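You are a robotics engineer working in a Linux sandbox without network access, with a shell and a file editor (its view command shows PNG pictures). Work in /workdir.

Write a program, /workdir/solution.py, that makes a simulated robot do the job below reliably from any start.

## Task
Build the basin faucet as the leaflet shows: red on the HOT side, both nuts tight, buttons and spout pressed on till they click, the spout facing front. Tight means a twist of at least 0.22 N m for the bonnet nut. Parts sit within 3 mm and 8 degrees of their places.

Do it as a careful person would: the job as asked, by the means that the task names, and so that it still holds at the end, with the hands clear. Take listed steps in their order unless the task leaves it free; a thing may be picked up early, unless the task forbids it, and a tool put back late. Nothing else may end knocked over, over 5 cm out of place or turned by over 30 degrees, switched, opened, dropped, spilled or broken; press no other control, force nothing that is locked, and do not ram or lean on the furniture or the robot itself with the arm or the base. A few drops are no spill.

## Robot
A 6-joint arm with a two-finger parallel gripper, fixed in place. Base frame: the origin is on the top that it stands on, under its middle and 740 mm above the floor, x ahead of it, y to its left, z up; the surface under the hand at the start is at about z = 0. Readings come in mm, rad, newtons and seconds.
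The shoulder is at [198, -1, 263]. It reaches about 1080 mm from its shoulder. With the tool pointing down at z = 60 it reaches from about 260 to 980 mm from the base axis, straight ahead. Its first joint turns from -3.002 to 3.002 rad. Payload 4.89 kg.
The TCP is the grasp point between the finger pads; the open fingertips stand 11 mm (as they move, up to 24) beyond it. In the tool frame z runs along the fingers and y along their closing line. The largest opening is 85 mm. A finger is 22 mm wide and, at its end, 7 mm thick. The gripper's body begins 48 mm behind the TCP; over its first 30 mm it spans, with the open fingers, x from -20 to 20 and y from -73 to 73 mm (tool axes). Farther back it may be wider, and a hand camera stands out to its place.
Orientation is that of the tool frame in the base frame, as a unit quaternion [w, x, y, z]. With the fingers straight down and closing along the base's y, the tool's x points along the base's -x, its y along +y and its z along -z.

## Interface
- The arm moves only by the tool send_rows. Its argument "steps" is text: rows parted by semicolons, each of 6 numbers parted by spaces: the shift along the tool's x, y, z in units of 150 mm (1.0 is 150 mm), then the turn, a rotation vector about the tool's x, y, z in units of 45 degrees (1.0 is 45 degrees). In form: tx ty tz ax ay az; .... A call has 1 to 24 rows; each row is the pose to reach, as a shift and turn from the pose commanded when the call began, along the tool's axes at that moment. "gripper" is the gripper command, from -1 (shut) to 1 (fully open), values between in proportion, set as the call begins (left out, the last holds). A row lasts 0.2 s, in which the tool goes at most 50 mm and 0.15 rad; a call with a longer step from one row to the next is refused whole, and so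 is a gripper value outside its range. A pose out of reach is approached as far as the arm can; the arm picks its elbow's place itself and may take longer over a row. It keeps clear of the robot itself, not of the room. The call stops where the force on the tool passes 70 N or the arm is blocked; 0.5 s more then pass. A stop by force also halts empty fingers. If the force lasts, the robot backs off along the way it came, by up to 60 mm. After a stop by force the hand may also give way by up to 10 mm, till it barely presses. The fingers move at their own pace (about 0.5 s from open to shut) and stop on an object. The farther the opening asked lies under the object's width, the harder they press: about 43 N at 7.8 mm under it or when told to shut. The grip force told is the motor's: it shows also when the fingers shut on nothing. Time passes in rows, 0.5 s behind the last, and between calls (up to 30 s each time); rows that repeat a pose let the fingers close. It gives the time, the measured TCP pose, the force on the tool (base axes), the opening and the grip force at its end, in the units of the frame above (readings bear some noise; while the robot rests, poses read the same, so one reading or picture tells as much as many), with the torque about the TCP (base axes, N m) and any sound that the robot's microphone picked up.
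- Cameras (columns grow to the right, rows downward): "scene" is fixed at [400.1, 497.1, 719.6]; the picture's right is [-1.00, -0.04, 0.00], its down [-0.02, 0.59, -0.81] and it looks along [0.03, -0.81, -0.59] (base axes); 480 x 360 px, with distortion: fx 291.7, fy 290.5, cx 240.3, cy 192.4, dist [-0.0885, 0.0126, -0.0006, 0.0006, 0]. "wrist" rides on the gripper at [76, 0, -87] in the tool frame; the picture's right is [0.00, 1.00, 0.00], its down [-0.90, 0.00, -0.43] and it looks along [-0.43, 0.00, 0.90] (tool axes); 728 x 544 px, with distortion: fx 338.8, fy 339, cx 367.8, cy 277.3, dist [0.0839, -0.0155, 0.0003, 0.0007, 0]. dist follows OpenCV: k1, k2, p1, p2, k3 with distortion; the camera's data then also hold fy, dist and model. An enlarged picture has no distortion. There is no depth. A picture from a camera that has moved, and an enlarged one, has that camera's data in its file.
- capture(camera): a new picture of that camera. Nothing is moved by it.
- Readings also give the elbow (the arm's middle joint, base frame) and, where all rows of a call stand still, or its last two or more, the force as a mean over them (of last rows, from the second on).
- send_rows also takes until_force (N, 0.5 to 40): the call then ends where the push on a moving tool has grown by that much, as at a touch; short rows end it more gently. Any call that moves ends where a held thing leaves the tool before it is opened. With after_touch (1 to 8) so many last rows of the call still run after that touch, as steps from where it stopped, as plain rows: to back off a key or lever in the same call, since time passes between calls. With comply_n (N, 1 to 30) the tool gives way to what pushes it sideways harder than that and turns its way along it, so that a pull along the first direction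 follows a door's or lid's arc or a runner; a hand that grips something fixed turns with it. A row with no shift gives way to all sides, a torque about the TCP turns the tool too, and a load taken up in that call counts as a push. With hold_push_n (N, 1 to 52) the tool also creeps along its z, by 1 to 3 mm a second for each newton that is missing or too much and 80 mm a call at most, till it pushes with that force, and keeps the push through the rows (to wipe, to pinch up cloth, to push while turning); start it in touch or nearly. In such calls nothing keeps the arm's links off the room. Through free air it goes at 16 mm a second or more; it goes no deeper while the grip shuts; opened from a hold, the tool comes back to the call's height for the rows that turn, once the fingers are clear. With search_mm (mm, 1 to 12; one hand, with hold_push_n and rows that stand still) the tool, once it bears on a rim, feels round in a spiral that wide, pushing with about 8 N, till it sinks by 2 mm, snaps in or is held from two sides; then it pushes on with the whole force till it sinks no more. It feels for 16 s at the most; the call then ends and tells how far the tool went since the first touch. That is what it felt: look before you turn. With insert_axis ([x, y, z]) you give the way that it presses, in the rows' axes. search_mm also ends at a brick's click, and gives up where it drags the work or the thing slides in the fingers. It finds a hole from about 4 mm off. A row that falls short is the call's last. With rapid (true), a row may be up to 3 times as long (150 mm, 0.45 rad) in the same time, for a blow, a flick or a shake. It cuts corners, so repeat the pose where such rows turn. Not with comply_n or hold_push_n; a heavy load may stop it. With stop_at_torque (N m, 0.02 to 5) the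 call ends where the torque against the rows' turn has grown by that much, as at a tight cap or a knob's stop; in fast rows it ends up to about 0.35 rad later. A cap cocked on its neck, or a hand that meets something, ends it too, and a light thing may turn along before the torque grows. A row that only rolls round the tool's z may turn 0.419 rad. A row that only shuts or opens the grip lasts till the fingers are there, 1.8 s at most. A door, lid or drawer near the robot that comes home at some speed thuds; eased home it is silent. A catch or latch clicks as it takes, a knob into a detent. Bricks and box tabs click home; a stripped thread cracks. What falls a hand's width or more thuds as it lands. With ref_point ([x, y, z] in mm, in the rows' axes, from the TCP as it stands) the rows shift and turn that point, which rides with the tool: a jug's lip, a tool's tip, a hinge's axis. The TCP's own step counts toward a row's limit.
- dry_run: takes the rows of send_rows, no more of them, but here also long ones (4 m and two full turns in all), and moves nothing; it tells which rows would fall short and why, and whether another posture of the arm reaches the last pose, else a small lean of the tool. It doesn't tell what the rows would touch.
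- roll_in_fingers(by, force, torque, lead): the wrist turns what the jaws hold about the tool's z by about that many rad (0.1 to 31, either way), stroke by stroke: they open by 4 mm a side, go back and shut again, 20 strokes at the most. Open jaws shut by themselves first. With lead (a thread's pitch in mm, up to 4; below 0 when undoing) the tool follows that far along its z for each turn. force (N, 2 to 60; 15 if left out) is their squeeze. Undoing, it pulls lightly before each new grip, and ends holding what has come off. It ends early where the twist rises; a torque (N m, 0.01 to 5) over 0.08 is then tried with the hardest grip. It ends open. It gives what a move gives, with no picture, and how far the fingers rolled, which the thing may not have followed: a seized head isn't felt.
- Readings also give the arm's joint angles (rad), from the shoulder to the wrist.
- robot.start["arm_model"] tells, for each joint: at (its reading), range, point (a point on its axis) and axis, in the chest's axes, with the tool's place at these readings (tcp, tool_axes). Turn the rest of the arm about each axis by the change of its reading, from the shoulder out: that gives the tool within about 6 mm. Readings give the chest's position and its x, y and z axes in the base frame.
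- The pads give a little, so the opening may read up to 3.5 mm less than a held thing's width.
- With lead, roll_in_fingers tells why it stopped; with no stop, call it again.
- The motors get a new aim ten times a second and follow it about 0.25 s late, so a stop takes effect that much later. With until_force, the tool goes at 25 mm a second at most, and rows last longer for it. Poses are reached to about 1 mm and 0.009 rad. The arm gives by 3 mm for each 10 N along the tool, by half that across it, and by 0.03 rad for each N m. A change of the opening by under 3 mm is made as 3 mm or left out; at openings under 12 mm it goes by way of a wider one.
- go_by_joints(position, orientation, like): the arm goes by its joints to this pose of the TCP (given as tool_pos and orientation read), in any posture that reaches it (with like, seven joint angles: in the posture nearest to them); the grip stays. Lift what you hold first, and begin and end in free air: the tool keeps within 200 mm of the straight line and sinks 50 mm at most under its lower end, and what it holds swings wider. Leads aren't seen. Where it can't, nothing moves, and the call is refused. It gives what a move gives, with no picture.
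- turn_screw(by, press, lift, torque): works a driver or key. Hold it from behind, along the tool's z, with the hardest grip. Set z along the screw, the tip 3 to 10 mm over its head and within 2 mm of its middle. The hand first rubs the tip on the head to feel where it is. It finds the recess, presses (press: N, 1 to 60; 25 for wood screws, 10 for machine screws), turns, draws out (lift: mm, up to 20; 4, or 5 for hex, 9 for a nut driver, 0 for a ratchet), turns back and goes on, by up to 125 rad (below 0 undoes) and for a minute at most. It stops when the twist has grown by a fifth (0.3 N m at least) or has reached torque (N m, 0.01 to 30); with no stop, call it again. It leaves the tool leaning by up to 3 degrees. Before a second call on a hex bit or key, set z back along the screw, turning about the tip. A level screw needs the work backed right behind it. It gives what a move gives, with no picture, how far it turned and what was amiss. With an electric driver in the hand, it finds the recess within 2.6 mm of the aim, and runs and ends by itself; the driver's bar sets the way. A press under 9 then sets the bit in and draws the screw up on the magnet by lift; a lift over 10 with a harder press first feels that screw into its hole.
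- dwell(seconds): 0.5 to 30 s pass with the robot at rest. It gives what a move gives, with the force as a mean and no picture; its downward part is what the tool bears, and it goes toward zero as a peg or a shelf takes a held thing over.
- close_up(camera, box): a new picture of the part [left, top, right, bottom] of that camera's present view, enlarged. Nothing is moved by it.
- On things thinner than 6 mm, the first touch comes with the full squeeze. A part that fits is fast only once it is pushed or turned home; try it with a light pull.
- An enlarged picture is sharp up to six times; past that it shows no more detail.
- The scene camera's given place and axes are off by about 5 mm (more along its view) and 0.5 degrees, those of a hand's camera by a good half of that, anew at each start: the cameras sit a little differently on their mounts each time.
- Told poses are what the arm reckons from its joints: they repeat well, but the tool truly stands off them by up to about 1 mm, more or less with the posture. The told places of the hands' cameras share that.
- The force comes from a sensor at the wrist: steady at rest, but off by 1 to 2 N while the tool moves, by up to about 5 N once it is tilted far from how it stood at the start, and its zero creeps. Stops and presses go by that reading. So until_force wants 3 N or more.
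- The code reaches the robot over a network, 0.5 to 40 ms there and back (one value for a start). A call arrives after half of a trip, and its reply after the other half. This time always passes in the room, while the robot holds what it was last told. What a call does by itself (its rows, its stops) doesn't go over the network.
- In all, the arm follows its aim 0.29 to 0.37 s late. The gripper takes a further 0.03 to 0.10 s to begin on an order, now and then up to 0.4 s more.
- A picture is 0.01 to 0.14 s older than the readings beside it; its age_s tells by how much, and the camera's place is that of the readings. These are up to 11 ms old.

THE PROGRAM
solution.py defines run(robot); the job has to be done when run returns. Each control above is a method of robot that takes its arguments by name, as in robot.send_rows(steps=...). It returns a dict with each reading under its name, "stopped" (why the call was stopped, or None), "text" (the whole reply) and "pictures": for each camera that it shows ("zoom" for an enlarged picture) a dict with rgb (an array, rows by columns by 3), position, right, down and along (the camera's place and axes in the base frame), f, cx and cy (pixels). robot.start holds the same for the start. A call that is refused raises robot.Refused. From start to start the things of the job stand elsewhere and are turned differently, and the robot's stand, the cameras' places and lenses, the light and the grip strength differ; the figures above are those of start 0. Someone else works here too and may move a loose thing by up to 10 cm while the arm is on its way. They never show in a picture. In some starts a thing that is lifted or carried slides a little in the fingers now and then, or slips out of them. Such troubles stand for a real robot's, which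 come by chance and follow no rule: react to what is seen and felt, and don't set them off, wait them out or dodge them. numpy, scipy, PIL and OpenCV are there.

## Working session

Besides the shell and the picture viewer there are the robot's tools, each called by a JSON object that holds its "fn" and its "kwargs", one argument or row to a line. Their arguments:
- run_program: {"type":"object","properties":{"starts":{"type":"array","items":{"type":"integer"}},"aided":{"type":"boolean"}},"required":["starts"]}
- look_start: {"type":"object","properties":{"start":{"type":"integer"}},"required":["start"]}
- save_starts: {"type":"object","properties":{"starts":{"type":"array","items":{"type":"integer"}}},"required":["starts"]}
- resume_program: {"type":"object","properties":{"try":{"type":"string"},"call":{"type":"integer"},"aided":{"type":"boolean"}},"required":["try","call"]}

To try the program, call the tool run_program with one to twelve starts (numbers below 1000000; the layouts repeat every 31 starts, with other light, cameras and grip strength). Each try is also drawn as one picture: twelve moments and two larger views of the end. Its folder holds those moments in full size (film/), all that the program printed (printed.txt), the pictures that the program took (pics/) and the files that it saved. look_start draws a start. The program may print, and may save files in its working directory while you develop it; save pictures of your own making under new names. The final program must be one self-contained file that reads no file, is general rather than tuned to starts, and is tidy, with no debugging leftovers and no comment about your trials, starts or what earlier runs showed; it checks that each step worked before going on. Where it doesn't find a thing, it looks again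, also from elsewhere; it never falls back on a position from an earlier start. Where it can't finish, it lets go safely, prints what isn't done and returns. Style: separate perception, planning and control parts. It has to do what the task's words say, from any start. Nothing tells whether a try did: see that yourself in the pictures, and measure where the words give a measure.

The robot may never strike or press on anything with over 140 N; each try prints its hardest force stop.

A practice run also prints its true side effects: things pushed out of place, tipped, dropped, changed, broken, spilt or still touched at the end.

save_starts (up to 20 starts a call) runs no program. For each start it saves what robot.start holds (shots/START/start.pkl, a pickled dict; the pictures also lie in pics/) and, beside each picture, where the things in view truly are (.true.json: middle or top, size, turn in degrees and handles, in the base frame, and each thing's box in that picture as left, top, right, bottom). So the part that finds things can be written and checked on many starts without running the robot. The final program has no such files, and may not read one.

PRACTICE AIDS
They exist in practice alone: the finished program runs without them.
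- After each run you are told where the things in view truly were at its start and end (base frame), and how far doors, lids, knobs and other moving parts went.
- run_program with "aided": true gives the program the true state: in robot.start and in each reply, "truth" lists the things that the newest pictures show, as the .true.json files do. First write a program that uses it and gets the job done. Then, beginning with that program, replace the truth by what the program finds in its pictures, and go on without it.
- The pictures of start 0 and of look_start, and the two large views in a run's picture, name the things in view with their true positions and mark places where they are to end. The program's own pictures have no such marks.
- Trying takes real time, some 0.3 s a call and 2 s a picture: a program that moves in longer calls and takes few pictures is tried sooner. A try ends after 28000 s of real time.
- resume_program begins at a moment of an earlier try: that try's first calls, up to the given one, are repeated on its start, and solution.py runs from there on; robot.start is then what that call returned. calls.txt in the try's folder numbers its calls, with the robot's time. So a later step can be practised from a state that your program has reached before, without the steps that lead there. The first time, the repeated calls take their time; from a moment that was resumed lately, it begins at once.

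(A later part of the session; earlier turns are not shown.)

```bash
cd /workdir && cat src/20_view.py src/25_fit.py
```

```text
# =====================================================================================================================
# Perception: pictures
# =====================================================================================================================

DIRECTIONS = 12


@dataclass
class View:
    """A picture with its camera. The pose's axes are the picture's right, its down and the line of sight."""
    rgb: np.ndarray
    pose: np.ndarray
    focal: np.ndarray
    centre: np.ndarray
    distortion: np.ndarray = None
    table_colour: np.ndarray = None
    clear: np.ndarray = None

    @classmethod
    def of(cls, picture):
        axes = Rotation.from_matrix(np.column_stack([picture["right"], picture["down"], picture["along"]]))
        return cls(np.asarray(picture["rgb"], np.float32), rigid(picture["position"], axes.as_rotvec()),
                   np.array([picture["f"], picture.get("fy", picture["f"])]), np.array([picture["cx"], picture["cy"]]),
                   picture.get("dist"), clear=np.ones(picture["rgb"].shape[:2], np.float32))

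    @property
    def eye(self):
        return self.pose[:3, 3]

    def project(self, points, camera=None):
        camera = self.pose if camera is None else camera
        local = (np.asarray(points, float) - camera[:3, 3]) @ camera[:3, :3]
        flat = local[..., :2] / np.maximum(local[..., 2:], 1e-3)
        if self.distortion is not None:
            k1, k2, p1, p2, k3 = self.distortion
            x, y = np.clip(flat[..., 0], -2, 2), np.clip(flat[..., 1], -2, 2)
            r2 = np.minimum(x * x + y * y, 2.4)
            flat = flat * (1 + r2 * (k1 + r2 * (k2 + r2 * k3)))[..., None] + np.stack(
                [2 * p1 * x * y + p2 * (r2 + 2 * x * x), 2 * p2 * x * y + p1 * (r2 + 2 * y * y)], -1)
        return np.clip(flat * self.focal + self.centre, -1e4, 1e4)

    def rays(self, pixels):
        pixels = np.asarray(pixels, float).reshape(-1, 2)
        flat = (pixels - self.centre) / self.focal
        if self.distortion is not None:
            flat = cv2.undistortPoints(flat[:, None], np.eye(3), np.asarray(self.distortion, float))[:, 0]
        return np.column_stack([flat, np.ones(len(flat))]) @ self.pose[:3, :3].T

    def on_level(self, pixels, height):
        """Where the rays of these pixels meet a level plane."""
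        rays = self.rays(pixels)
        return self.eye + rays * ((height - self.eye[2]) / np.minimum(rays[:, 2], -1e-3))[:, None]

    def scale_at(self, point):
        """Pixels for each mm."""
        return self.focal[0] / max((point - self.eye) @ self.pose[:3, 2], 1.0)

    def shows(self, points):
        pixels = self.project(np.reshape(points, (-1, 1, 3)))
        return sample(self.clear, pixels, cv2.BORDER_CONSTANT)[:, 0] > 0.9

    def cover(self, points, margin):
        """Marks the hull of these points, widened by so many mm, as not showing the work."""
        points = points[unit(points - self.eye) @ self.pose[:3, 2] > 0.3]
        if len(points) > 2:
            hull = cv2.convexHull(self.project(points).round().astype(np.int32))
            cv2.fillConvexPoly(self.clear, hull, 0)
            cv2.polylines(self.clear, [hull], True, 0, 1 + min(200, int(2 * margin * self.scale_at(points.mean(0)))))

    def window(self, point, radius, scale):
        """The surroundings of a point, redrawn as by a camera that looks straight at it with so many px a mm."""
        half = int(radius * scale)
        window = View(None, frame(self.pose[:3, 0], point - self.eye, self.eye),
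                      np.full(2, scale * np.linalg.norm(point - self.eye)), np.full(2, float(half)),
                      table_colour=self.table_colour)
        grid = np.dstack(np.meshgrid(*[np.arange(2 * half + 1)] * 2))
        pixels = self.project(self.eye + window.rays(grid)).reshape(grid.shape)
        shrink = self.scale_at(point) / scale
        source = cv2.GaussianBlur(self.rgb, (0, 0), 0.4 * shrink) if shrink > 1.3 else self.rgb
        window.rgb = sample(source, pixels, cv2.BORDER_REPLICATE, cv2.INTER_CUBIC).clip(0, 255)
        window.clear = sample(self.clear, pixels, cv2.BORDER_CONSTANT)
        return window

    @cached_property
    def smooth(self):
        return cv2.GaussianBlur(self.rgb, (0, 0), 0.9)

    @cached_property
    def colour(self):
        """For each pixel the logarithms of red over green, of blue over green, and of green."""
        red, green, blue = cv2.split(np.log(self.smooth + 8))
        return np.dstack([red - green, blue - green, green])

    def learn_table_colour(self, otherwise):
        colours = self.colour[::3, ::3].reshape(-1, 3)
        green = colours[(colours[:, 0] + colours[:, 1] < -0.16) & (colours[:, 0] < 0) & (np.abs(colours[:, 1] + 0.25) < 0.25)]
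        self.table_colour = np.median(green, 0) if len(green) > 0.08 * len(colours) else otherwise

    @cached_property
    def materials(self):
        """For each material, how much each pixel looks like it, from 0 to 1."""
        warm, cool, light = cv2.split((self.colour - self.table_colour).astype(np.float32))
        table = ramp(warm, 0.17, 0.08) * ramp(np.abs(cool), 0.35, 0.2)
        neutral = ramp(warm, 0.05, 0.13) * ramp(warm, 0.5, 0.38) * ramp(cool, -0.12, 0.02)
        glint = ramp(self.smooth[..., 1], 205, 235)
        return {
            "any": np.ones_like(warm),
            "table": table,
            "wood": ramp(warm, 0.3, 0.42) * ramp(warm, 1.15, 0.95) * ramp(cool, 0.15, 0.03) * ramp(cool, -0.75, -0.55),
            "red": ramp(warm, 0.6, 0.95) * ramp(cool, -0.55, -0.25),
            "blue": ramp(cool, 0.35, 0.55) * ramp(warm, 0.2, 0.05),
            "brass": np.maximum(ramp(cool, -0.2, -0.5), 0.8 * glint),
            "white": neutral * ramp(light, -0.7, -0.3),
            "chrome": np.maximum(0.6, neutral) * ramp(cool, -0.6, -0.35) * ramp(warm, 1.1, 0.8) * ramp(cool, 0.6, 0.4),
            "dark": ramp(light, -0.2, -0.8),
            "rubber": np.maximum(neutral, 0.4) * ramp(light, 0.0, -0.4) * ramp(warm, 0.6, 0.4) * ramp(np.abs(cool), 0.55, 0.35),
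        }

    @cached_property
    def edges(self):
        """For each direction, how clearly each pixel lies on an edge that faces that way, from 0 to 1."""
        brightness = cv2.GaussianBlur(self.smooth.mean(2), (0, 0), 2)[..., None] + 25
        dx, dy = (cv2.Sobel(self.smooth, cv2.CV_32F, *order, scale=1 / 8) / brightness for order in ((1, 0), (0, 1)))
        dx, dy = (d - 0.5 * d.mean(2, keepdims=True) for d in (dx, dy))
        xx, xy, yy = (dx * dx).sum(2), (dx * dy).sum(2), (dy * dy).sum(2)
        facing = 0.5 * np.arctan2(2 * xy, xx - yy)
        strength = np.sqrt(np.hypot(xx - yy, 2 * xy))
        ridge = strength / (cv2.dilate(strength, np.ones((3, 3), np.uint8)) + 1e-6)
        edge = ramp(strength, 0.006, 0.035) * ramp(ridge, 0.6, 0.9) * self.clear
        facings = [(edge * ramp(np.abs(wrap(facing - k * np.pi / DIRECTIONS, np.pi)), 0.5, 0.2)).astype(np.float32)
                   for k in range(DIRECTIONS)]
        return np.stack([np.max([share * cv2.dilate(lines, np.ones((size, size), np.uint8))
                                 for share, size in ((1.0, 1), (0.7, 3), (0.35, 5))], 0) for lines in facings])


def sample(image, pixels, border=cv2.BORDER_REPLICATE, interpolation=cv2.INTER_LINEAR):
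    return cv2.remap(image, pixels.astype(np.float32), None, interpolation, borderMode=border)


# =====================================================================================================================
# Perception: fitting models to pictures
# =====================================================================================================================

FINE_SCALE = 6.0


def drawn_outline(view, shape, pose):
    """The outline points that show, in the shape's frame, with their pixels and the outline's normals there."""
    points, tangents = shape.outline(carry(inverse(pose), view.eye))
    pixels = view.project(carry(pose, points))
    along = unit(view.project(carry(pose, points + 0.1 * tangents)) - pixels)
    return points, pixels, along[:, ::-1] * [1, -1]


def patches(image, pixels, reach):
    """The squares of an image round these pixels."""
    size = 2 * reach + 1
    squares = np.lib.stride_tricks.sliding_window_view(np.pad(image, size), (size, size))
    columns, rows = (np.clip(pixels.round().astype(int) + size - reach, 0, np.array(squares.shape[1::-1]) - 1)).T
    return squares[rows, columns]


def halo(window, shape, pose):
    """Pixels of a band just outside the shape's silhouette."""
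    scale = window.scale_at(carry(pose, shape.middle))
    outside = np.ones(window.clear.shape, np.uint8)
    columns, rows = np.clip(window.project(carry(pose, shape.skin[0])).round().astype(int), 0, np.array(outside.shape[::-1]) - 1).T
    outside[rows, columns] = 0
    distance = cv2.distanceTransform(outside, cv2.DIST_L2, 3) / scale
    pixels = np.argwhere((distance > 2.5) & (distance < 5))[:, ::-1]
    return pixels[::max(1, len(pixels) // 120)]


def likeness(window, shape, pose, reach, on_table):
    """How well edges and colours match the shape, for each shift of its image by up to so many pixels."""
    _, pixels, normals = drawn_outline(window, shape, pose)
    directions = np.round(np.arctan2(normals[:, 1], normals[:, 0]) / np.pi * DIRECTIONS).astype(int) % DIRECTIONS
    edges = sum(patches(window.edges[k], pixels[directions == k], reach).sum(0) for k in set(directions))
    edges = edges / np.maximum(patches(window.clear, pixels, reach).sum(0), 0.6 * len(normals))
    points, areas, materials = shape.face(carry(inverse(pose), window.eye))
    pixels, colours, weight = window.project(carry(pose, points)), 1.0, 1e-6
    for material in set(materials) - {"any"}:
        chosen = materials == material
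        right, seen = (np.tensordot(areas[chosen], patches(image, pixels[chosen], reach), 1)
                       for image in (window.materials[material] * window.clear, window.clear))
        share = np.sqrt(areas[chosen].sum())
        colours, weight = colours * ((right + 0.5) / (seen + 1.0)) ** (share / 50), weight + share / 50
    scores = edges * colours ** (1 / weight)
    if on_table:
        strange = (1 - window.materials["table"]) * window.clear
        scores *= (1 - patches(strange, halo(window, shape, pose), reach).mean(0)) ** 1.5
    return scores


def slide(window, shape, pose, reach, on_table=False):
    """Shifts a pose by up to so many mm across the line of sight to where it fits best, and returns the score and
    that pose, at its former height."""
    middle = carry(pose, shape.middle)
    span = max(1, round(reach * window.scale_at(middle)))
    scores = likeness(window, shape, pose, span, on_table)
    row, column = np.unravel_index(scores.argmax(), scores.shape)
    spot = window.on_level(window.project(middle) + [column - span, row - span], middle[2])[0]
    return float(scores.max()), shifted(pose, spot - middle)


@dataclass
class Matches:
    """Outline points of a shape and the edges found for them in one view."""
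    view: View
    points: np.ndarray
    pixels: np.ndarray
    normals: np.ndarray
    weights: np.ndarray
    scale: float

    def misses(self, pose, camera=None):
        return ((self.view.project(carry(pose, self.points), camera) - self.pixels) * self.normals).sum(1) / self.scale


def match_edges(view, shape, pose, reach):
    points, pixels, normals = drawn_outline(view, shape, pose)
    scale = view.scale_at(carry(pose, shape.middle))
    shown = view.shows(carry(pose, points)) if len(points) else np.zeros(0, bool)
    points, pixels, normals = points[shown], pixels[shown], normals[shown]
    if not len(points):
        return Matches(view, points, pixels, normals, np.zeros(0), scale)
    span = max(2.0, reach * scale)
    steps = np.arange(-round(2 * span) - 2, round(2 * span) + 3) / 2
    across = pixels[:, None] + steps[:, None] * normals[:, None]
    colours = sum(sample(view.smooth, across + side * normals[:, None, ::-1] * [1, -1]) for side in (-1.5, 0, 1.5)) / 3
    change = colours[:, 2:] - colours[:, :-2]
    slope = np.linalg.norm(change - 0.3 * change.mean(2, keepdims=True), axis=2) / (colours.mean((1, 2))[:, None] + 25)
    before, here, after = slope[:, :-2], slope[:, 1:-1], slope[:, 2:]
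    merit = np.sqrt(here) * np.exp(-0.7 * (steps[2:-2] / span) ** 2) * (here >= before) * (here > after)
    best = np.arange(len(points)), merit.argmax(1)
    offset = steps[2:-2][best[1]] + np.clip(
        0.25 * (after[best] - before[best]) / (2 * here[best] - before[best] - after[best] + 1e-9), -0.25, 0.25)
    weights = ramp(here[best], 0.008, 0.04) * (merit[best] > 0)
    return Matches(view, points, pixels + offset[:, None] * normals, normals, weights, scale)


def robust_fit(misses, weights, spreads, tolerance):
    """Gauss-Newton from zero for parameters that are expected within these spreads; outliers lose their weight."""
    scaled, nudges = np.zeros(len(spreads)), 1e-4 * np.eye(len(spreads))
    miss = misses(scaled)
    slopes = np.column_stack([(misses(nudge * spreads) - miss) / 1e-4 for nudge in nudges])
    for _ in range(6):
        trust = weights / (1 + (miss / tolerance) ** 2) ** 2 / (3 * tolerance) ** 2
        scaled -= np.linalg.solve(slopes.T @ (trust[:, None] * slopes) + np.eye(len(spreads)),
                                  slopes.T @ (trust * miss) + scaled)
        miss = misses(scaled * spreads)
    return scaled * spreads


def refine(views, shape, pose, spreads, reach=1.5, pivot=None):
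    """Fits a pose to the edges. It may shift and turn about the pivot's axes, each by about its spread. Returns
    the share of the outline that was found, and the pose."""
    pivot = rigid(carry(pose, shape.middle)) if pivot is None else pivot
    spreads = np.array(spreads, float)
    for step in (reach, reach, reach / 2, min(reach / 3, 0.5), 0.35):
        matches = [match_edges(view, shape, pose, step) for view in views]
        weights = np.concatenate([found.weights for found in matches])
        if weights.sum() < 5:
            return 0.0, pose
        local = inverse(pivot) @ pose

        def moved(change):
            return pivot @ rigid(change[:3], change[3:]) @ local

        def misses(change):
            return np.concatenate([found.misses(moved(change)) for found in matches])

        change = robust_fit(misses, weights, spreads, 0.4 * step)
        pose = moved(change)
    close = max(0.25, 0.7 / min(found.scale for found in matches))
    return float((weights * (np.abs(misses(change)) < close)).mean()), pose


def adjust_camera(views, body):
    """Fits the body's pose together with a correction of the hand camera's mounting to views from several sides."""
    mount = np.eye(4)
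    singles = []
    for view in views:
        middle = carry(body, BODY.middle)
        rough = max((slide(view.window(middle, 110, 1.3), BODY, body @ rigid(turn=angle * Z), 16)
                     for angle in np.radians([-4, -2, 0, 2, 4])), key=lambda found: found[0])[1]
        singles.append(refine([view], BODY, rough, (3, 3, 5, 0.01, 0.01, 0.03), 2.0)[1])
    spreads = np.array([4, 4, 4, 0.01, 0.01, 0.01, 10, 10, 0.5, 0.002, 0.002, 0.05])
    for reach, tolerance in ((0.6, 5.0), (0.6, 0.4), (0.5, 0.25)):
        matches = [match_edges(view, BODY, single, reach) for view, single in zip(views, singles)]

        def misses(change):
            pose = body @ rigid(change[6:9], change[9:])
            return np.concatenate([found.misses(pose, found.view.pose @ mount @ rigid(change[:3], change[3:6]))
                                   for found in matches])

        change = robust_fit(misses, np.concatenate([found.weights for found in matches]), spreads, tolerance)
        error = float(np.median(np.abs(misses(change))))
        mount, body = mount @ rigid(change[:3], change[3:6]), body @ rigid(change[6:9], change[9:])
    return error, mount, body
```

```bash
cd /workdir && cat src/30_overhead.py src/40_parts.py
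```

```text
# =====================================================================================================================
# Perception: finding the large things by their colours
# =====================================================================================================================

# Each pattern lists places on or round a thing and the material to be seen there; "-" asks for anything else.
BODY_PATTERN = (
    ("wood", np.vstack([lattice(np.arange(-95, 96, 19), [-45, 38, 45], [28]), lattice([-97, -89, 89, 97], [-30, 0, 30], [28])])),
    ("-wood", lattice([-73, -28, -16, 16, 28], [-18, -8, 8, 18], [PLATE_TOP])),
    ("-table", lattice(np.arange(-72, 73, 24), [-16, 0, 16], [PLATE_TOP])),
    ("table", np.vstack([lattice(np.arange(-90, 91, 30), [-72, 72], [10]), lattice([-128, 128], [-45, -28, 28, 45], [10])])),
)
BOSS_PATTERN = (("brass", np.array([x * X + 11.5 * level(a) + (BOSS_TOP - 2) * Z
                                    for x in BOSS_X.values() for a in np.arange(10) * np.pi / 5])),)
RACK_PATTERN = (
    ("wood", lattice(np.arange(-99, 100, 11), [-21, 21], [RACK_TOP])),
    ("wood", lattice([-99, -52, 0, 52, 99], [-12, 0, 12], [RACK_TOP])),
    ("-wood", lattice(np.arange(-90, 91, 15), [-41, 41], [10])),
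    ("-wood", lattice([-118, 118], [-18, 0, 18], [10])),
)
LEAFLET_HALF, LEAFLET_HEIGHT, LEAFLET_LEAN, LEAFLET_DEPTH = 210.0, 265.0, 128.0, 193.0


def on_leaflet(xs, shares):
    """Points of the leaflet's face; its frame lies in the middle of the foot of that face, with y to the back."""
    return np.array([(x, share * LEAFLET_LEAN, share * LEAFLET_HEIGHT) for x in xs for share in shares])


LEAFLET_PATTERN = (
    ("white", on_leaflet(np.arange(-200, 201, 20), [0.03, 0.08])),
    ("table", lattice(np.arange(-200, 201, 20), [-9, -20], [0])),
    ("white", on_leaflet([-203, -195], [0.03, 0.08, 0.14])),
    ("white", on_leaflet([195, 203], [0.03, 0.08, 0.14])),
    ("table", on_leaflet([-232, -220], [0.0, 0.03, 0.06])),
    ("table", on_leaflet([220, 232], [0.0, 0.03, 0.06])),
)


class Overhead:
    """Several views merged into maps of the materials on level planes."""

    def __init__(self, views, middle, radius, cell):
        self.views, self.cell = views, cell
        self.axis = np.arange(-radius, radius + 1, cell)
        self.cells = lattice(middle[0] + self.axis, middle[1] + self.axis, [0]).reshape(len(self.axis), -1, 3)
        self.layers = {}

    def layer(self, material, height):
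        if material.startswith("-"):
            return 1 - self.layer(material[1:], height)
        if (material, height) not in self.layers:
            total, weight = 0.02 * 0.4, 0.02
            for view in self.views:
                points = self.cells + height * Z
                pixels = view.project(points)
                trust = sample(view.clear, pixels, cv2.BORDER_CONSTANT) * unit(view.eye - points)[..., 2] ** 4
                total, weight = total + trust * sample(view.materials[material], pixels), weight + trust
            self.layers[material, height] = (total / weight).astype(np.float32)
        return self.layers[material, height]

    def find(self, pattern, headings, allowed, count=1):
        """The best places of a pattern among the allowed cells, as pairs of score and pose."""
        places = np.argwhere(allowed)
        if not len(places):
            return []
        scores = np.ones((len(headings), len(places)), np.float32)
        for row, angle in zip(scores, headings):
            for material, points in pattern:
                steps = (carry(rigid(turn=angle * Z), points)[:, :2] / self.cell).round().astype(int)
                seen = 0
                for step, height in zip(steps, points[:, 2]):
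                    i, j = np.clip(places + step, 0, len(self.axis) - 1).T
                    seen = seen + self.layer(material, round(height))[i, j]
                row *= seen / len(points)
        found, best = [], scores.max(0)
        while len(found) < count and best.max() > 0:
            place = best.argmax()
            found.append((best[place] ** (1 / len(pattern)),
                          rigid(self.cells[tuple(places[place])], headings[scores[:, place].argmax()] * Z)))
            best[np.linalg.norm(places - places[place], axis=1) * self.cell < 120] = 0
        return found

    def near(self, material, height, radius, share):
        """The cells round which at least this share is of the material."""
        size = int(2 * radius / self.cell) | 1
        return cv2.blur(self.layer(material, height), (size, size)) > share


def body_guesses(views):
    """Where the faucet's body may stand, judged from afar; the likeliest first."""
    overhead = Overhead(views, (0, 0), 1100, 8)
    distance = np.linalg.norm(overhead.cells, axis=-1)
    allowed = overhead.near("table", 10, 170, 0.25) & (distance > 250) & (distance < 1000)
    return [pose for _, pose in overhead.find(BODY_PATTERN, np.radians(np.arange(0, 180, 10)), allowed, 4)]


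def find_body(view, near):
    """The body's rough pose from a view above it, with the red word on the HOT side; None if it isn't there."""
    overhead = Overhead([view], near, 400, 3)
    found = overhead.find(BODY_PATTERN + BOSS_PATTERN, np.radians(np.arange(0, 180, 3)),
                          overhead.near("wood", 28, 55, 0.2) & (overhead.layer("table", 50) < 0.5))
    if not found or found[0][0] < 0.6:
        return None

    def lettering(pose):
        hot, cold = (view.project(carry(pose, lattice(x + np.arange(-22, 23, 2), [-43, -39, -35], [28]))[None])
                     for x in BOSS_X.values())
        hot, cold = sample(view.colour, hot).mean((0, 1)), sample(view.colour, cold).mean((0, 1))
        return hot[0] - cold[0] + cold[1] - hot[1]

    return max((found[0][1] @ rigid(turn=angle * Z) for angle in (0, np.pi)), key=lettering)




def find_leaflet(views, body):
    overhead = Overhead(views, carry(body, 250 * Y), 600, 6)
    behind = carry(inverse(body), overhead.cells)[..., 1] > 60
    allowed = behind & overhead.near("table", 0, 15, 0.25) & overhead.near("white", 0, 15, 0.15)
    found = overhead.find(LEAFLET_PATTERN, heading(body[:3, 0]) + np.radians(np.arange(-30, 31, 2)), allowed)
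    return found[0][1] if found and found[0][0] > 0.6 else None


def find_rack(views, middle, radius, body):
    overhead = Overhead(views, middle, radius, 3)
    off_body = (np.abs(carry(inverse(body), overhead.cells))[..., :2] > (125, 70)).any(-1)
    found = overhead.find(RACK_PATTERN, np.radians(np.arange(0, 180, 3)), off_body & overhead.near("wood", RACK_TOP, 18, 0.6))
    if not found or found[0][0] < 0.7:
        return None
    fits = [refine(views, RACK, found[0][1] @ rigid((0, aside, 0), angle * Z), (4, 4, 0.01, 1e-4, 1e-4, 0.05), 4.0)
            for angle in (0, np.pi) for aside in (-5, 0, 5)]
    return max(fits, key=lambda fit: fit[0])[1]


# =====================================================================================================================
# Perception: finding the small parts and keeping track of the bench
# =====================================================================================================================

SIGNATURES = {"red cartridge": ("red",), "blue cartridge": ("blue",), "red button": ("red",), "blue button": ("blue",),
              "nut": ("brass",), "cover": ("white",), "handle": ("white",), "seal": ("rubber",)}
SURE_SCORE, LEAST_SCORE = 0.6, 0.35


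@dataclass(eq=False)
class Part:
    kind: str
    pose: np.ndarray
    score: float = 1.0

    @property
    def shape(self):
        return SHAPES[self.kind]

    @property
    def middle(self):
        return carry(self.pose, self.shape.middle)

    @property
    def lean(self):
        return angle_between(self.pose[:3, 2], Z)


@cache
def resting_poses(kind, upright):
    """The poses in which a part can rest at the origin of a level surface: standing, or else in any other way."""
    turns = np.radians(np.arange(0, 90, 10)) if kind == "handle" else [0.0]
    if upright:
        return [rigid(turn=angle * Z) for angle in turns]
    poses = []
    for lean in np.radians(TOPPLED_LEANS[kind]):
        pose = rigid(turn=lean * Y)
        pose = shifted(pose, -carry(pose, SHAPES[kind].skin[0])[:, 2].min() * Z)
        poses += [rigid(turn=angle * Z) @ pose for angle in (np.radians(np.arange(0, 360, 15)) if lean < 3 else turns)]
    return poses


def spots_of(view, material):
    """Pixels in the middle of small patches of a material."""
    patch = cv2.GaussianBlur(view.materials[material] * (1 - view.materials["table"]) * view.clear, (0, 0), 1.0)
    mask = cv2.morphologyEx((patch > 0.35).astype(np.uint8), cv2.MORPH_CLOSE, np.ones((5, 5), np.uint8))
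    count, labels, stats, middles = cv2.connectedComponentsWithStats(mask)
    spots = []
    for label in range(1, count):
        scale = view.scale_at(view.on_level(middles[label], 10)[0])
        if stats[label, cv2.CC_STAT_AREA] > max(12, 30 * scale ** 2) and stats[label, 2:4].max() < 140 * scale:
            pixels = np.argwhere(labels == label)[:, ::-1].astype(np.float32)
            pieces = int(np.ceil(stats[label, 2:4].max() / (70 * scale)))
            spots += list(cv2.kmeans(pixels, pieces, None, (cv2.TERM_CRITERIA_MAX_ITER, 10, 0), 1, cv2.KMEANS_PP_CENTERS)[2])
    return spots


def best_part(view, pixel, kinds, floor=0.0, reach=16.0):
    """The part that explains the picture best round this pixel."""
    point = view.on_level(pixel, floor + 15)[0]
    window = view.window(point, 62 + reach, np.clip(1.4 * view.scale_at(point), 1.2, 2.0))
    found = []
    for upright in (True, False):
        for kind in kinds:
            shape, rough = SHAPES[kind], []
            for pose in resting_poses(kind, upright):
                middle = carry(pose, shape.middle)
                start = shifted(pose, view.on_level(pixel, floor + middle[2])[0] - middle)
                rough.append(slide(window, shape, start, reach, floor == 0))
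            for _, pose in sorted(rough, key=lambda fit: -fit[0])[:2]:
                pose = refine([window], shape, pose, (2, 2, 0.01, 1e-4, 1e-4, 0.1), 2.5)[1]
                score = slide(window, shape, pose, 0.5, floor == 0)[0]
                found.append(Part(kind, pose, score if upright else 0.9 * score))
        if max(part.score for part in found) > SURE_SCORE:
            break
    return max(found, key=lambda part: part.score)


def distinct(parts):
    """Drops the parts that would lie inside a likelier one."""
    kept = []
    for part in sorted(parts, key=lambda part: -part.score):
        if all(np.linalg.norm((part.middle - other.middle)[:2]) > 17 for other in kept):
            kept.append(part)
    return kept


def parts_in(view, inside):
    """The small parts on the table that a view shows at places which pass this test."""
    found = []
    for material in ("red", "blue", "white", "brass", "rubber"):
        kinds = [kind for kind, signature in SIGNATURES.items() if material in signature]
        for pixel in spots_of(view, material):
            if inside(view.on_level(pixel, 10)[0]) and not any(covers(view, part, pixel) for part in found):
                part = best_part(view, pixel, kinds)
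                if part.score > LEAST_SCORE:
                    found.append(part)
    return distinct(found)


def covers(view, part, pixel):
    hull = cv2.convexHull(view.project(carry(part.pose, part.shape.skin[0][::5])).astype(np.float32))
    return part.score > 0.45 and cv2.pointPolygonTest(hull, tuple(map(float, pixel)), True) > -2
```

```bash
cd /workdir && cat src/50_kinematics.py src/70_arm.py dev/ex.py dev/det.py dev/p.py dev/vis.py
```

```text
# =====================================================================================================================
# Planning: what the arm can reach
# =====================================================================================================================


class Kinematics:
    """Closed-form inverse kinematics of the arm in its elbow-up posture."""

    def __init__(self, start):
        model = start["arm_model"]
        points = np.array(model["point"]) + start["chest position"]
        side = np.array(model["axis"][1])
        outward = -np.array(model["axis"][5])
        in_plane = points - np.outer(points @ side, side)
        self.shoulder = points[0]
        self.upper_arm = np.linalg.norm(in_plane[3] - in_plane[1])
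        self.forearm = np.linalg.norm(in_plane[4] - in_plane[3])
        self.aside = (points[6] - points[0]) @ side
        self.wrist = (points[6] - points[5]) @ outward
        self.tool = np.linalg.norm(np.array(model["tcp"]) + start["chest position"] - points[5] - self.wrist * outward)
        self.most_roll = model["range"][6][1] - 0.08

    def _axes(self, position, z_axis):
        """The wrist's middle, the arm's heading, its sideways axis and the axis of its fifth joint."""
        middle = position - self.tool * z_axis
        out = middle - self.shoulder
        bearing = heading(out) - np.arcsin(min(1.0, self.aside / max(np.hypot(*out[:2]), 1.0)))
        side = level(bearing + np.pi / 2)
        return middle, level(bearing), side, unit(np.cross(z_axis, side))

    def roll(self, tool):
        """The last joint's angle at this pose."""
        fifth = self._axes(tool[:3, 3], tool[:3, 2])[3]
        return float(np.arctan2(fifth @ tool[:3, 1], -fifth @ tool[:3, 0]))

    def pose(self, position, z_axis, roll):
        position, z_axis = np.asarray(position, float), unit(z_axis)
        return frame(-self._axes(position, z_axis)[3], z_axis, position) @ rigid(turn=roll * Z)

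    def links(self, tool):
        """The elbow, the forearm's end, the wrist's two joints and how far the arm could still stretch."""
        middle, ahead, side, fifth = self._axes(tool[:3, 3], tool[:3, 2])
        joint = middle - self.wrist * fifth
        out, up = (joint - self.shoulder) @ ahead, joint[2] - self.shoulder[2]
        span = np.hypot(out, up)
        bend = np.arccos(np.clip((span ** 2 + self.upper_arm ** 2 - self.forearm ** 2) / (2 * span * self.upper_arm), -1, 1))
        lean = np.arctan2(out, up) - bend
        elbow = self.shoulder + self.upper_arm * (np.sin(lean) * ahead + np.cos(lean) * Z)
        return np.array([elbow, joint - self.aside * side, joint, middle]), self.upper_arm + self.forearm - span

    def reaches(self, tool, spare=12.0):
        points, stretch = self.links(tool)
        from_axis = min(np.hypot(*(point - self.shoulder)[:2]) for point in (points[3], tool[:3, 3] - 60 * tool[:3, 2]))
        upright = abs(self._axes(tool[:3, 3], tool[:3, 2])[2] @ tool[:3, 2]) < 0.93
        return stretch > spare and from_axis > 195 and upright and abs(self.roll(tool)) < self.most_roll

    def within_reach(self, tool):
        """The nearest pose on the same bearing that the arm reaches with ease."""
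        out = unit((tool[:3, 3] - self.shoulder) * [1, 1, 0])
        distance = (tool[:3, 3] - self.shoulder) @ out
        tool = shifted(tool, max(0.0, 260 - distance) * out)
        while self.links(tool)[1] < 30:
            tool = shifted(tool, -10 * out)
        return self.pose(tool[:3, 3], tool[:3, 2], np.clip(self.roll(tool), 0.05 - self.most_roll, self.most_roll - 0.05))

    def sweep(self, start, end, step=40.0, turn=0.12):
        """Poses from start to end that go round the arm's own column and keep the last joint in its range."""
        first, last = ((pose[:3, 3] - self.shoulder) for pose in (start, end))
        swing = wrap(heading(last) - heading(first))
        rolls = self.roll(start), self.roll(end)
        fine = []
        for share in np.linspace(0, 1, 61):
            radius = (1 - share) * np.hypot(*first[:2]) + share * np.hypot(*last[:2])
            height = (1 - share) * first[2] + share * last[2]
            fine.append(self.pose(self.shoulder + radius * level(heading(first) + share * swing) + height * Z,
                                  (1 - share) * start[:3, 2] + share * end[:3, 2], (1 - share) * rolls[0] + share * rolls[1]))
        return paced(fine, step, turn)


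def paced(poses, step, turn):
    """Evenly spaced poses along a way, without its first one, each at most one step and one turn from the last."""
    strides = [max(np.linalg.norm(b[:3, 3] - a[:3, 3]) / step, np.linalg.norm(turn_of(inverse(a) @ b)) / turn, 1e-9)
               for a, b in zip(poses, poses[1:])]
    run = np.r_[0, np.cumsum(strides)]
    stops = np.interp(np.linspace(0, run[-1], int(np.ceil(run[-1])) + 1)[1:], run, np.arange(len(poses)))
    legs = np.minimum(stops.astype(int), len(poses) - 2)
    return [blend(poses[leg], poses[leg + 1], stop - leg) for leg, stop in zip(legs, stops)]


def pointing_down(position, facing):
    """The tool pose with the fingers straight down and the hand camera looking along this heading."""
    return frame(-level(facing), -Z, position)


# =====================================================================================================================
# Control: the arm and the gripper
# =====================================================================================================================

MOST_OPENING = 85.0
AIM_STEP, AIM_TURN = 1.0, 0.009


class Arm:
    """Moves the tool and keeps the latest readings. Rows count from the commanded pose, which the arm follows in
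    steps of a millimetre and half a degree, so that pose is tracked beside the measured one."""

    def __init__(self, robot):
        self.robot = robot
        self.kinematics = Kinematics(robot.start)
        self.note(robot.start)
        self.aim = self.pose

    def note(self, reply):
        w, x, y, z = reply["orientation"]
        self.pose = rigid(reply["tool_pos"], Rotation.from_quat([x, y, z, w]).as_rotvec())
        self.opening = reply["width"]
        self.force = np.array(reply["wrist_force"])
        self.reply = reply
        return reply

    def rows(self, poses, opening=None, **options):
        """One call through these poses."""
        steps = [inverse(self.aim) @ pose for pose in poses]
        text = "; ".join(" ".join(f"{value:.6f}" for value in (*step[:3, 3] / 150, *turn_of(step) / (np.pi / 4)))
                         for step in steps)
        if opening is not None:
            options["gripper"] = float(np.clip(2 * opening / MOST_OPENING - 1, -1, 1))
        self.note(self.robot.send_rows(steps=text, **options))
        if self.reply["stopped"] or "hold_push_n" in options or "comply_n" in options:
            self.aim = self.pose
        else:
            self.aim = poses[-1]
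            if np.linalg.norm(self.force) < 4:
                self.correct_aim()
        return self.reply

    def correct_aim(self):
        shift, turn = self.pose[:3, 3] - self.aim[:3, 3], turn_of(self.pose @ inverse(self.aim))
        shift, turn = (off - np.clip(off, -most, most) for off, most in ((shift, 0.7 * AIM_STEP), (turn, 0.7 * AIM_TURN)))
        self.aim = rigid(self.aim[:3, 3] + shift, turn) @ shifted(self.aim, -self.aim[:3, 3])

    def follow(self, poses, **options):
        """Goes through the poses; tells whether nothing stopped it."""
        for first in range(0, len(poses), 24):
            if self.rows(poses[first:first + 24], **options)["stopped"]:
                return False
        return True

    def line(self, end, step=35.0, turn=0.12, **options):
        return self.follow(paced([self.aim, end], step, turn), **options)

    def sweep(self, end, **options):
        return self.follow(self.kinematics.sweep(self.aim, end), **options)

    def grip(self, opening):
        self.rows([self.aim], opening)
        return self.opening
import pickle, os
np.set_printoptions(suppress=True,linewidth=200,precision=2)
DEFC=np.array([-0.13,-0.26,4.9])
class Ex:
    def __init__(s, robot, state=None):
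        s.robot=robot; s.log=[]
        if state:
            st=pickle.load(open(state,'rb')); s.__dict__.update(st)
            start=dict(s.start0); start.update({k:v for k,v in robot.start.items()})
            class R: pass
            robot_start=robot.start
            s.arm=Arm.__new__(Arm); s.arm.robot=robot; s.arm.kinematics=Kinematics(s.start0)
            s.arm.note(robot.dwell(seconds=0.5)); s.arm.aim=s.arm.pose
        else:
            s.arm=Arm(robot); s.start0={k:v for k,v in robot.start.items()}
            s.truth={}
            for t in robot.start.get('truth',[]): s.truth[(t['name'],tuple(t['centre']))]=t
            s.truth=list(s.truth.values())
            s.mount=np.eye(4)
        s.kin=s.arm.kinematics
        s.wide0=s.start0['pictures']['wrist']
        w,x,y,z=s.start0['orientation']
        s.told=inverse(rigid(s.start0['tool_pos'],Rotation.from_quat([x,y,z,w]).as_rotvec()))@View.of(s.wide0).pose
        sv=View.of(s.start0['pictures']['scene']); sv.learn_table_colour(DEFC); s.sv=sv
    def save(s):
        pickle.dump({k:getattr(s,k) for k in ('start0','truth','mount','body')}, open('state.pkl','wb'))
        pickle.dump(s.log, open('log.pkl','wb'))
    def view(s, tag, pic):
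        s.log.append((tag,{k: v for k, v in s.arm.reply.items() if k not in ('pictures', 'truth')},dict(pic)))
        v=View.of(pic); v.pose=v.pose@s.mount if tag=='wide' or True else v.pose; v.table_colour=s.sv.table_colour; return v
    def wide(s, tag='wide'):
        v=s.view(tag,s.robot.capture(camera='wrist')['pictures']['wrist']); v.learn_table_colour(s.sv.table_colour); return v
    def zoom(s, tag, point, radius):
        v = View.of(s.wide0); v.pose = s.arm.pose @ s.told
        c = v.project(point); h = max(radius * v.scale_at(point) * 1.1, 45)
        box = [max(0, c[0]-h*4/3), max(0, c[1]-h), min(728, c[0]+h*4/3), min(544, c[1]+h)]
        r = s.robot.close_up(camera='wrist', box=[float(b) for b in box]); s.last=r
        return s.view(tag, r['pictures']['zoom'])
    def say(s, tag):
        r=s.arm.reply
        extra=[l for l in r['text'].split('\n') if not l.split(':')[0] in ('time','tool_pos','orientation','wrist_force','moment','width','gripper_force','joint angles','elbow','chest position','chest axes',"joints allow a turn about the tool's z of")]
        print(tag, f"t{r['time']}", carry(inverse(s.body),s.arm.pose[:3,3]) if hasattr(s,'body') else '', 'tilt',(1000*s.arm.pose[:2,2]).round(0),'F',r['wrist_force'],'M',r['moment'],'w',r['width'],'g',r['gripper_force'], '|'.join(extra)[:400])
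    def calibrate(s):
        arm,kin=s.arm,s.kin
        g = body_guesses([s.sv])[0]
        arm.line(shifted(arm.aim, (360-arm.pose[2,3])*Z))
        f = heading(g[:3,3]-kin.shoulder)
        arm.sweep(kin.within_reach(pointing_down(g[:3,3] + 360*Z + 20*level(f), f)))
        body = find_body(s.wide(), g[:3,3]); views=[]
        for z, d, roll in ((360, 0, 0.0), (230, 0, 0.0), (230, 0, 2.1), (230, 0, -2.1), (300, 90, -1.0)):
            arm.sweep(kin.pose(carry(body, [d,0,z]), -Z, roll)); views.append(s.zoom('calib', body[:3,3]+60*Z, 90))
        err,s.mount,s.body=adjust_camera(views,body)
        print('calib',err,s.mount[:3,3],turn_of(s.mount)*1000,s.body[:3,3],turn_of(s.body)*1000)
    def thing(s,name,k=0):
        return np.array([t for t in s.truth if t['name']==name][k]['centre'],float)
    def locate(s,kind,c,tool,yaw=0):
        sh=SHAPES[kind]; p=rigid([c[0],c[1],0],yaw*Z)
        v=s.zoom('loc',carry(p,sh.middle),sh.radius+10)
        q,p=refine([v],sh,p,(3,3,0.01,0.001,0.001,0.1 if kind=='handle' else 1e-4),2.0)
        print('loc',kind,round(q,2),p[:3,3]-[c[0],c[1],0],turn_of(p)[2]); return p
    def pick(s,kind,c,tip_z,width,facing,squeeze=0,yaw=0):
        arm=s.arm; z=tip_z+fingertip(width)
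        arm.line(shifted(arm.aim,(230-arm.aim[2,3])*Z))
        arm.sweep(pointing_down([c[0],c[1],230],facing),opening=min(85,width+24))
        arm.line(pointing_down([c[0],c[1],130],facing))
        p=s.locate(kind,c,arm.pose,yaw)
        arm.line(pointing_down([p[0,3],p[1,3],z],facing),step=20); s.say('down')
        arm.grip(squeeze); s.say('grip')
        held=inverse(arm.pose)@p; held[1,3]=0
        arm.line(shifted(arm.aim,(230-arm.aim[2,3])*Z)); s.say('up')
        return s.inhand(kind,held)
    def inhand(s,kind,held):
        sh=SHAPES[kind]; arm=s.arm; p=arm.pose@held
        v=s.zoom('held',carry(p,sh.middle),sh.radius+8)
        for b in hand_boxes(arm.opening)[:10]: 
            pass
        q,p2=refine([v],sh,p,(1,1,0.05,0.005,0.005,0.03 if kind=='handle' else 1e-4),1.5)
        h2=inverse(arm.pose)@p2
        print('held',kind,round(q,2),held[:3,3],h2[:3,3],h2[:3,2]*1000); return h2
    def over(s,held,target,facing,height):
        """tool pose placing the part origin at target+height"""
        t=pointing_down([0,0,0],facing); t[:3,3]=target+height*Z-t[:3,:3]@held[:3,3]; return t
import sys; sys.path.insert(0,'/workdir/dev')
from p import *
NAMES={'valve cartridge':'cartridge','trim cover':'cover','cross handle':'handle','spout seal':'seal','bonnet nut':'nut','index button':'button'}
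ims=[]
for run in ['015_start26','015_start10','015_start12','015_start18','015_start25','015_start7']:
    st,log=L(run); body=st['body']; views=[]
    for t,r,p in log:
        if t!='survey': continue
        v=V(p,st); v.learn_table_colour(DEF); T=toolpose(r)
        for b in hand_boxes(r['width'])[:10]: v.cover(carry(T,box_corners(b)),2)
        views.append(v)
    t0=time.time(); lf=find_leaflet(views,body); t1=time.time(); rk=find_rack(views,body[:3,3],560,body); t2=time.time()
    tr={t['name']:t for t in st['truth']}
    print(run,'leaf',None if lf is None else (carry(lf,[0,LEAFLET_DEPTH/2,0])[:2]-tr['leaflet']['centre'][:2], np.degrees(heading(lf[:3,0]))-tr['leaflet']['yaw']),'rack',None if rk is None else (rk[:2,3]-tr['valve rack']['centre'][:2],np.degrees(heading(rk[:3,0]))-tr['valve rack']['yaw']),round(t1-t0,1),round(t2-t1,1))
    for v in views:
        v.cover(carry(body,lattice([-105,105],[-50,50],[0,28])),1); v.cover(carry(body,lattice([-80,80],[-27,27],[28,66])),1);v.cover(carry(body,lattice([-121,121],[-12,12],[0,4])),1)
        v.cover(carry(rk,lattice([-105,105],[-27.5,27.5],[0,22])),1)
        v.cover(carry(lf,np.vstack([on_leaflet(np.arange(-212,213,53),np.arange(0,1.01,0.1)),lattice([-212,212],[LEAFLET_DEPTH],[0])])),4)
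        t0=time.time()
        ps=parts_in(v,lambda p: (np.abs(carry(inverse(body),p)[:2]-[0,50])<[640,400]).all() and angle_between(v.eye-p,Z)<0.95)
        out=[]
        for p in ps:
            t=min([t for t in st['truth'] if t['name'] in NAMES],key=lambda t:np.linalg.norm(np.array(t['centre'])-p.middle)); d=np.linalg.norm(np.array(t['centre'])-p.middle)
            ok=d<8 and NAMES[t['name']] in p.kind and abs(np.degrees(p.lean)-t['tilt'])<10
            out.append(f"{'' if ok else '!!'}{p.kind[:6]} {p.score:.2f}"+('' if ok else f' d{d:.0f} l{np.degrees(p.lean):.0f}'))
        print('  ',round(time.time()-t0,1),', '.join(out))
        ims.append(cv2.resize(draw(v,[(p.shape,p.pose) for p in ps]),None,fx=0.66,fy=0.66,interpolation=cv2.INTER_AREA)[::-1,::-1])
grid(ims[:16],4)
import sys; sys.path.insert(0,'/workdir/dev')
from vis import *
def L(run):
    st=pickle.load(open(f'runs/{run}/state.pkl','rb')); log=pickle.load(open(f'runs/{run}/log.pkl','rb')); return st,log
def V(pic,st):
    v=View.of(pic); v.pose=v.pose@st['mount']; v.table_colour=DEF; return v
def tri(obs):
    A=np.zeros((3,3));b=np.zeros(3)
    for v,uv in obs:
        d=unit(v.rays(uv)[0]); M=np.eye(3)-np.outer(d,d); A+=M; b+=M@v.eye
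    return np.linalg.solve(A,b)
if __name__=='__main__':
    st,log=L('015_start25'); sv=[V(p,st) for t,r,p in log if t=='survey']
    um=lambda x,y:(727-(x%480)*728/480,543-(y%360)*728/480)
    print('corner',tri([(sv[2],um(1231,1370)),(sv[3],um(1613,1307))]), tri([(sv[0],um(431,1334)),(sv[3],um(1613,1307))]), sv[0].on_level(um(431,1334),30))
    for run,k,uv in (('015_start26',3,(1756,156)),('015_start10',3,(1756,514)),('015_start18',0,(203,1058))):
        st,log=L(run); sv=[V(p,st) for t,r,p in log if t=='survey']
        print([sv[k].on_level(um(*uv),h)[0] for h in (0,20,40)])
    for run,k,uvs in (('015_start26',1,[(520,103),(740,101)]),('015_start26',2,[(1354,103)]),('015_start10',1,[(549,460)]),('015_start18',1,[(562,824)]),('015_start25',1,[(556,1185)]),('015_start25',2,[(1340,1183)])):
        st,log=L(run); sv=[V(p,st) for t,r,p in log if t=='survey']
        print(run,[carry(inverse(st['body']),sv[k].on_level(um(*uv),0)[0]) for uv in uvs])
    # profiles
    ims=[]
    for run,kinds in (('010_start7',['red cartridge','nut']),('012_start7',['cover','handle']),('013_start7',['red button']),('014_start7',['seal'])):
        st,log=L(run); held=[(r,p) for t,r,p in log if t=='held']
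        for kind,(r,p) in zip(kinds,held):
            h={'red cartridge':55.8,'nut':24.7,'cover':26.3,'handle':25.3,'red button':28.6,'seal':26.7}[kind]
            v=V(p,st); T=toolpose(r); pose=T@rigid([0,0,h],np.pi*X)@rigid(turn=(np.pi/4 if kind=='handle' else 0)*Z)
            q,pose=refine([v],SHAPES[kind],pose,(1,1,0.3,0.003,0.003,0.03 if kind=='handle' else 1e-4),1.5)
            ims.append(label(draw(v,[(SHAPES[kind],pose,(255,255,0))],1.3),f'{kind} {q:.2f} {(inverse(T)@pose)[:3,3]}')[:, 60:668])
    grid(ims,3)
import sys,pickle,time,json,glob; sys.path.insert(0,'/workdir/dev')
from sol import *
np.set_printoptions(suppress=True,linewidth=200,precision=3)
def toolpose(r):
    w,x,y,z=r['orientation']; return rigid(r['tool_pos'],Rotation.from_quat([x,y,z,w]).as_rotvec())
def draw(view,items,gain=1.0):
    m=np.ascontiguousarray(np.clip(view.rgb*gain*(0.5+0.5*view.clear[...,None]),0,255).astype(np.uint8)[:,:,::-1])
    for it in items:
        shape,pose=it[:2]; col=it[2] if len(it)>2 else (255,0,255)
        _,px,_=drawn_outline(view,shape,pose)
        for p in px: cv2.circle(m,tuple(np.round(p*16).astype(int)),10,col,-1,cv2.LINE_AA,4)
    return m
def grid(ims,cols,out='/workdir/v/a.png'):
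    h=max(m.shape[0] for m in ims); w=max(m.shape[1] for m in ims)
    ims=[np.pad(m,((0,h-m.shape[0]+2),(0,w-m.shape[1]+2),(0,0))) for m in ims]
    while len(ims)%cols: ims.append(ims[0]*0)
    cv2.imwrite(out,np.vstack([np.hstack(ims[r:r+cols]) for r in range(0,len(ims),cols)]))
def label(m,t): cv2.putText(m,t,(2,12),0,0.42,(0,0,0),3);cv2.putText(m,t,(2,12),0,0.42,(0,255,255),1); return m
DEF=np.array([-0.13,-0.26,4.9])
```

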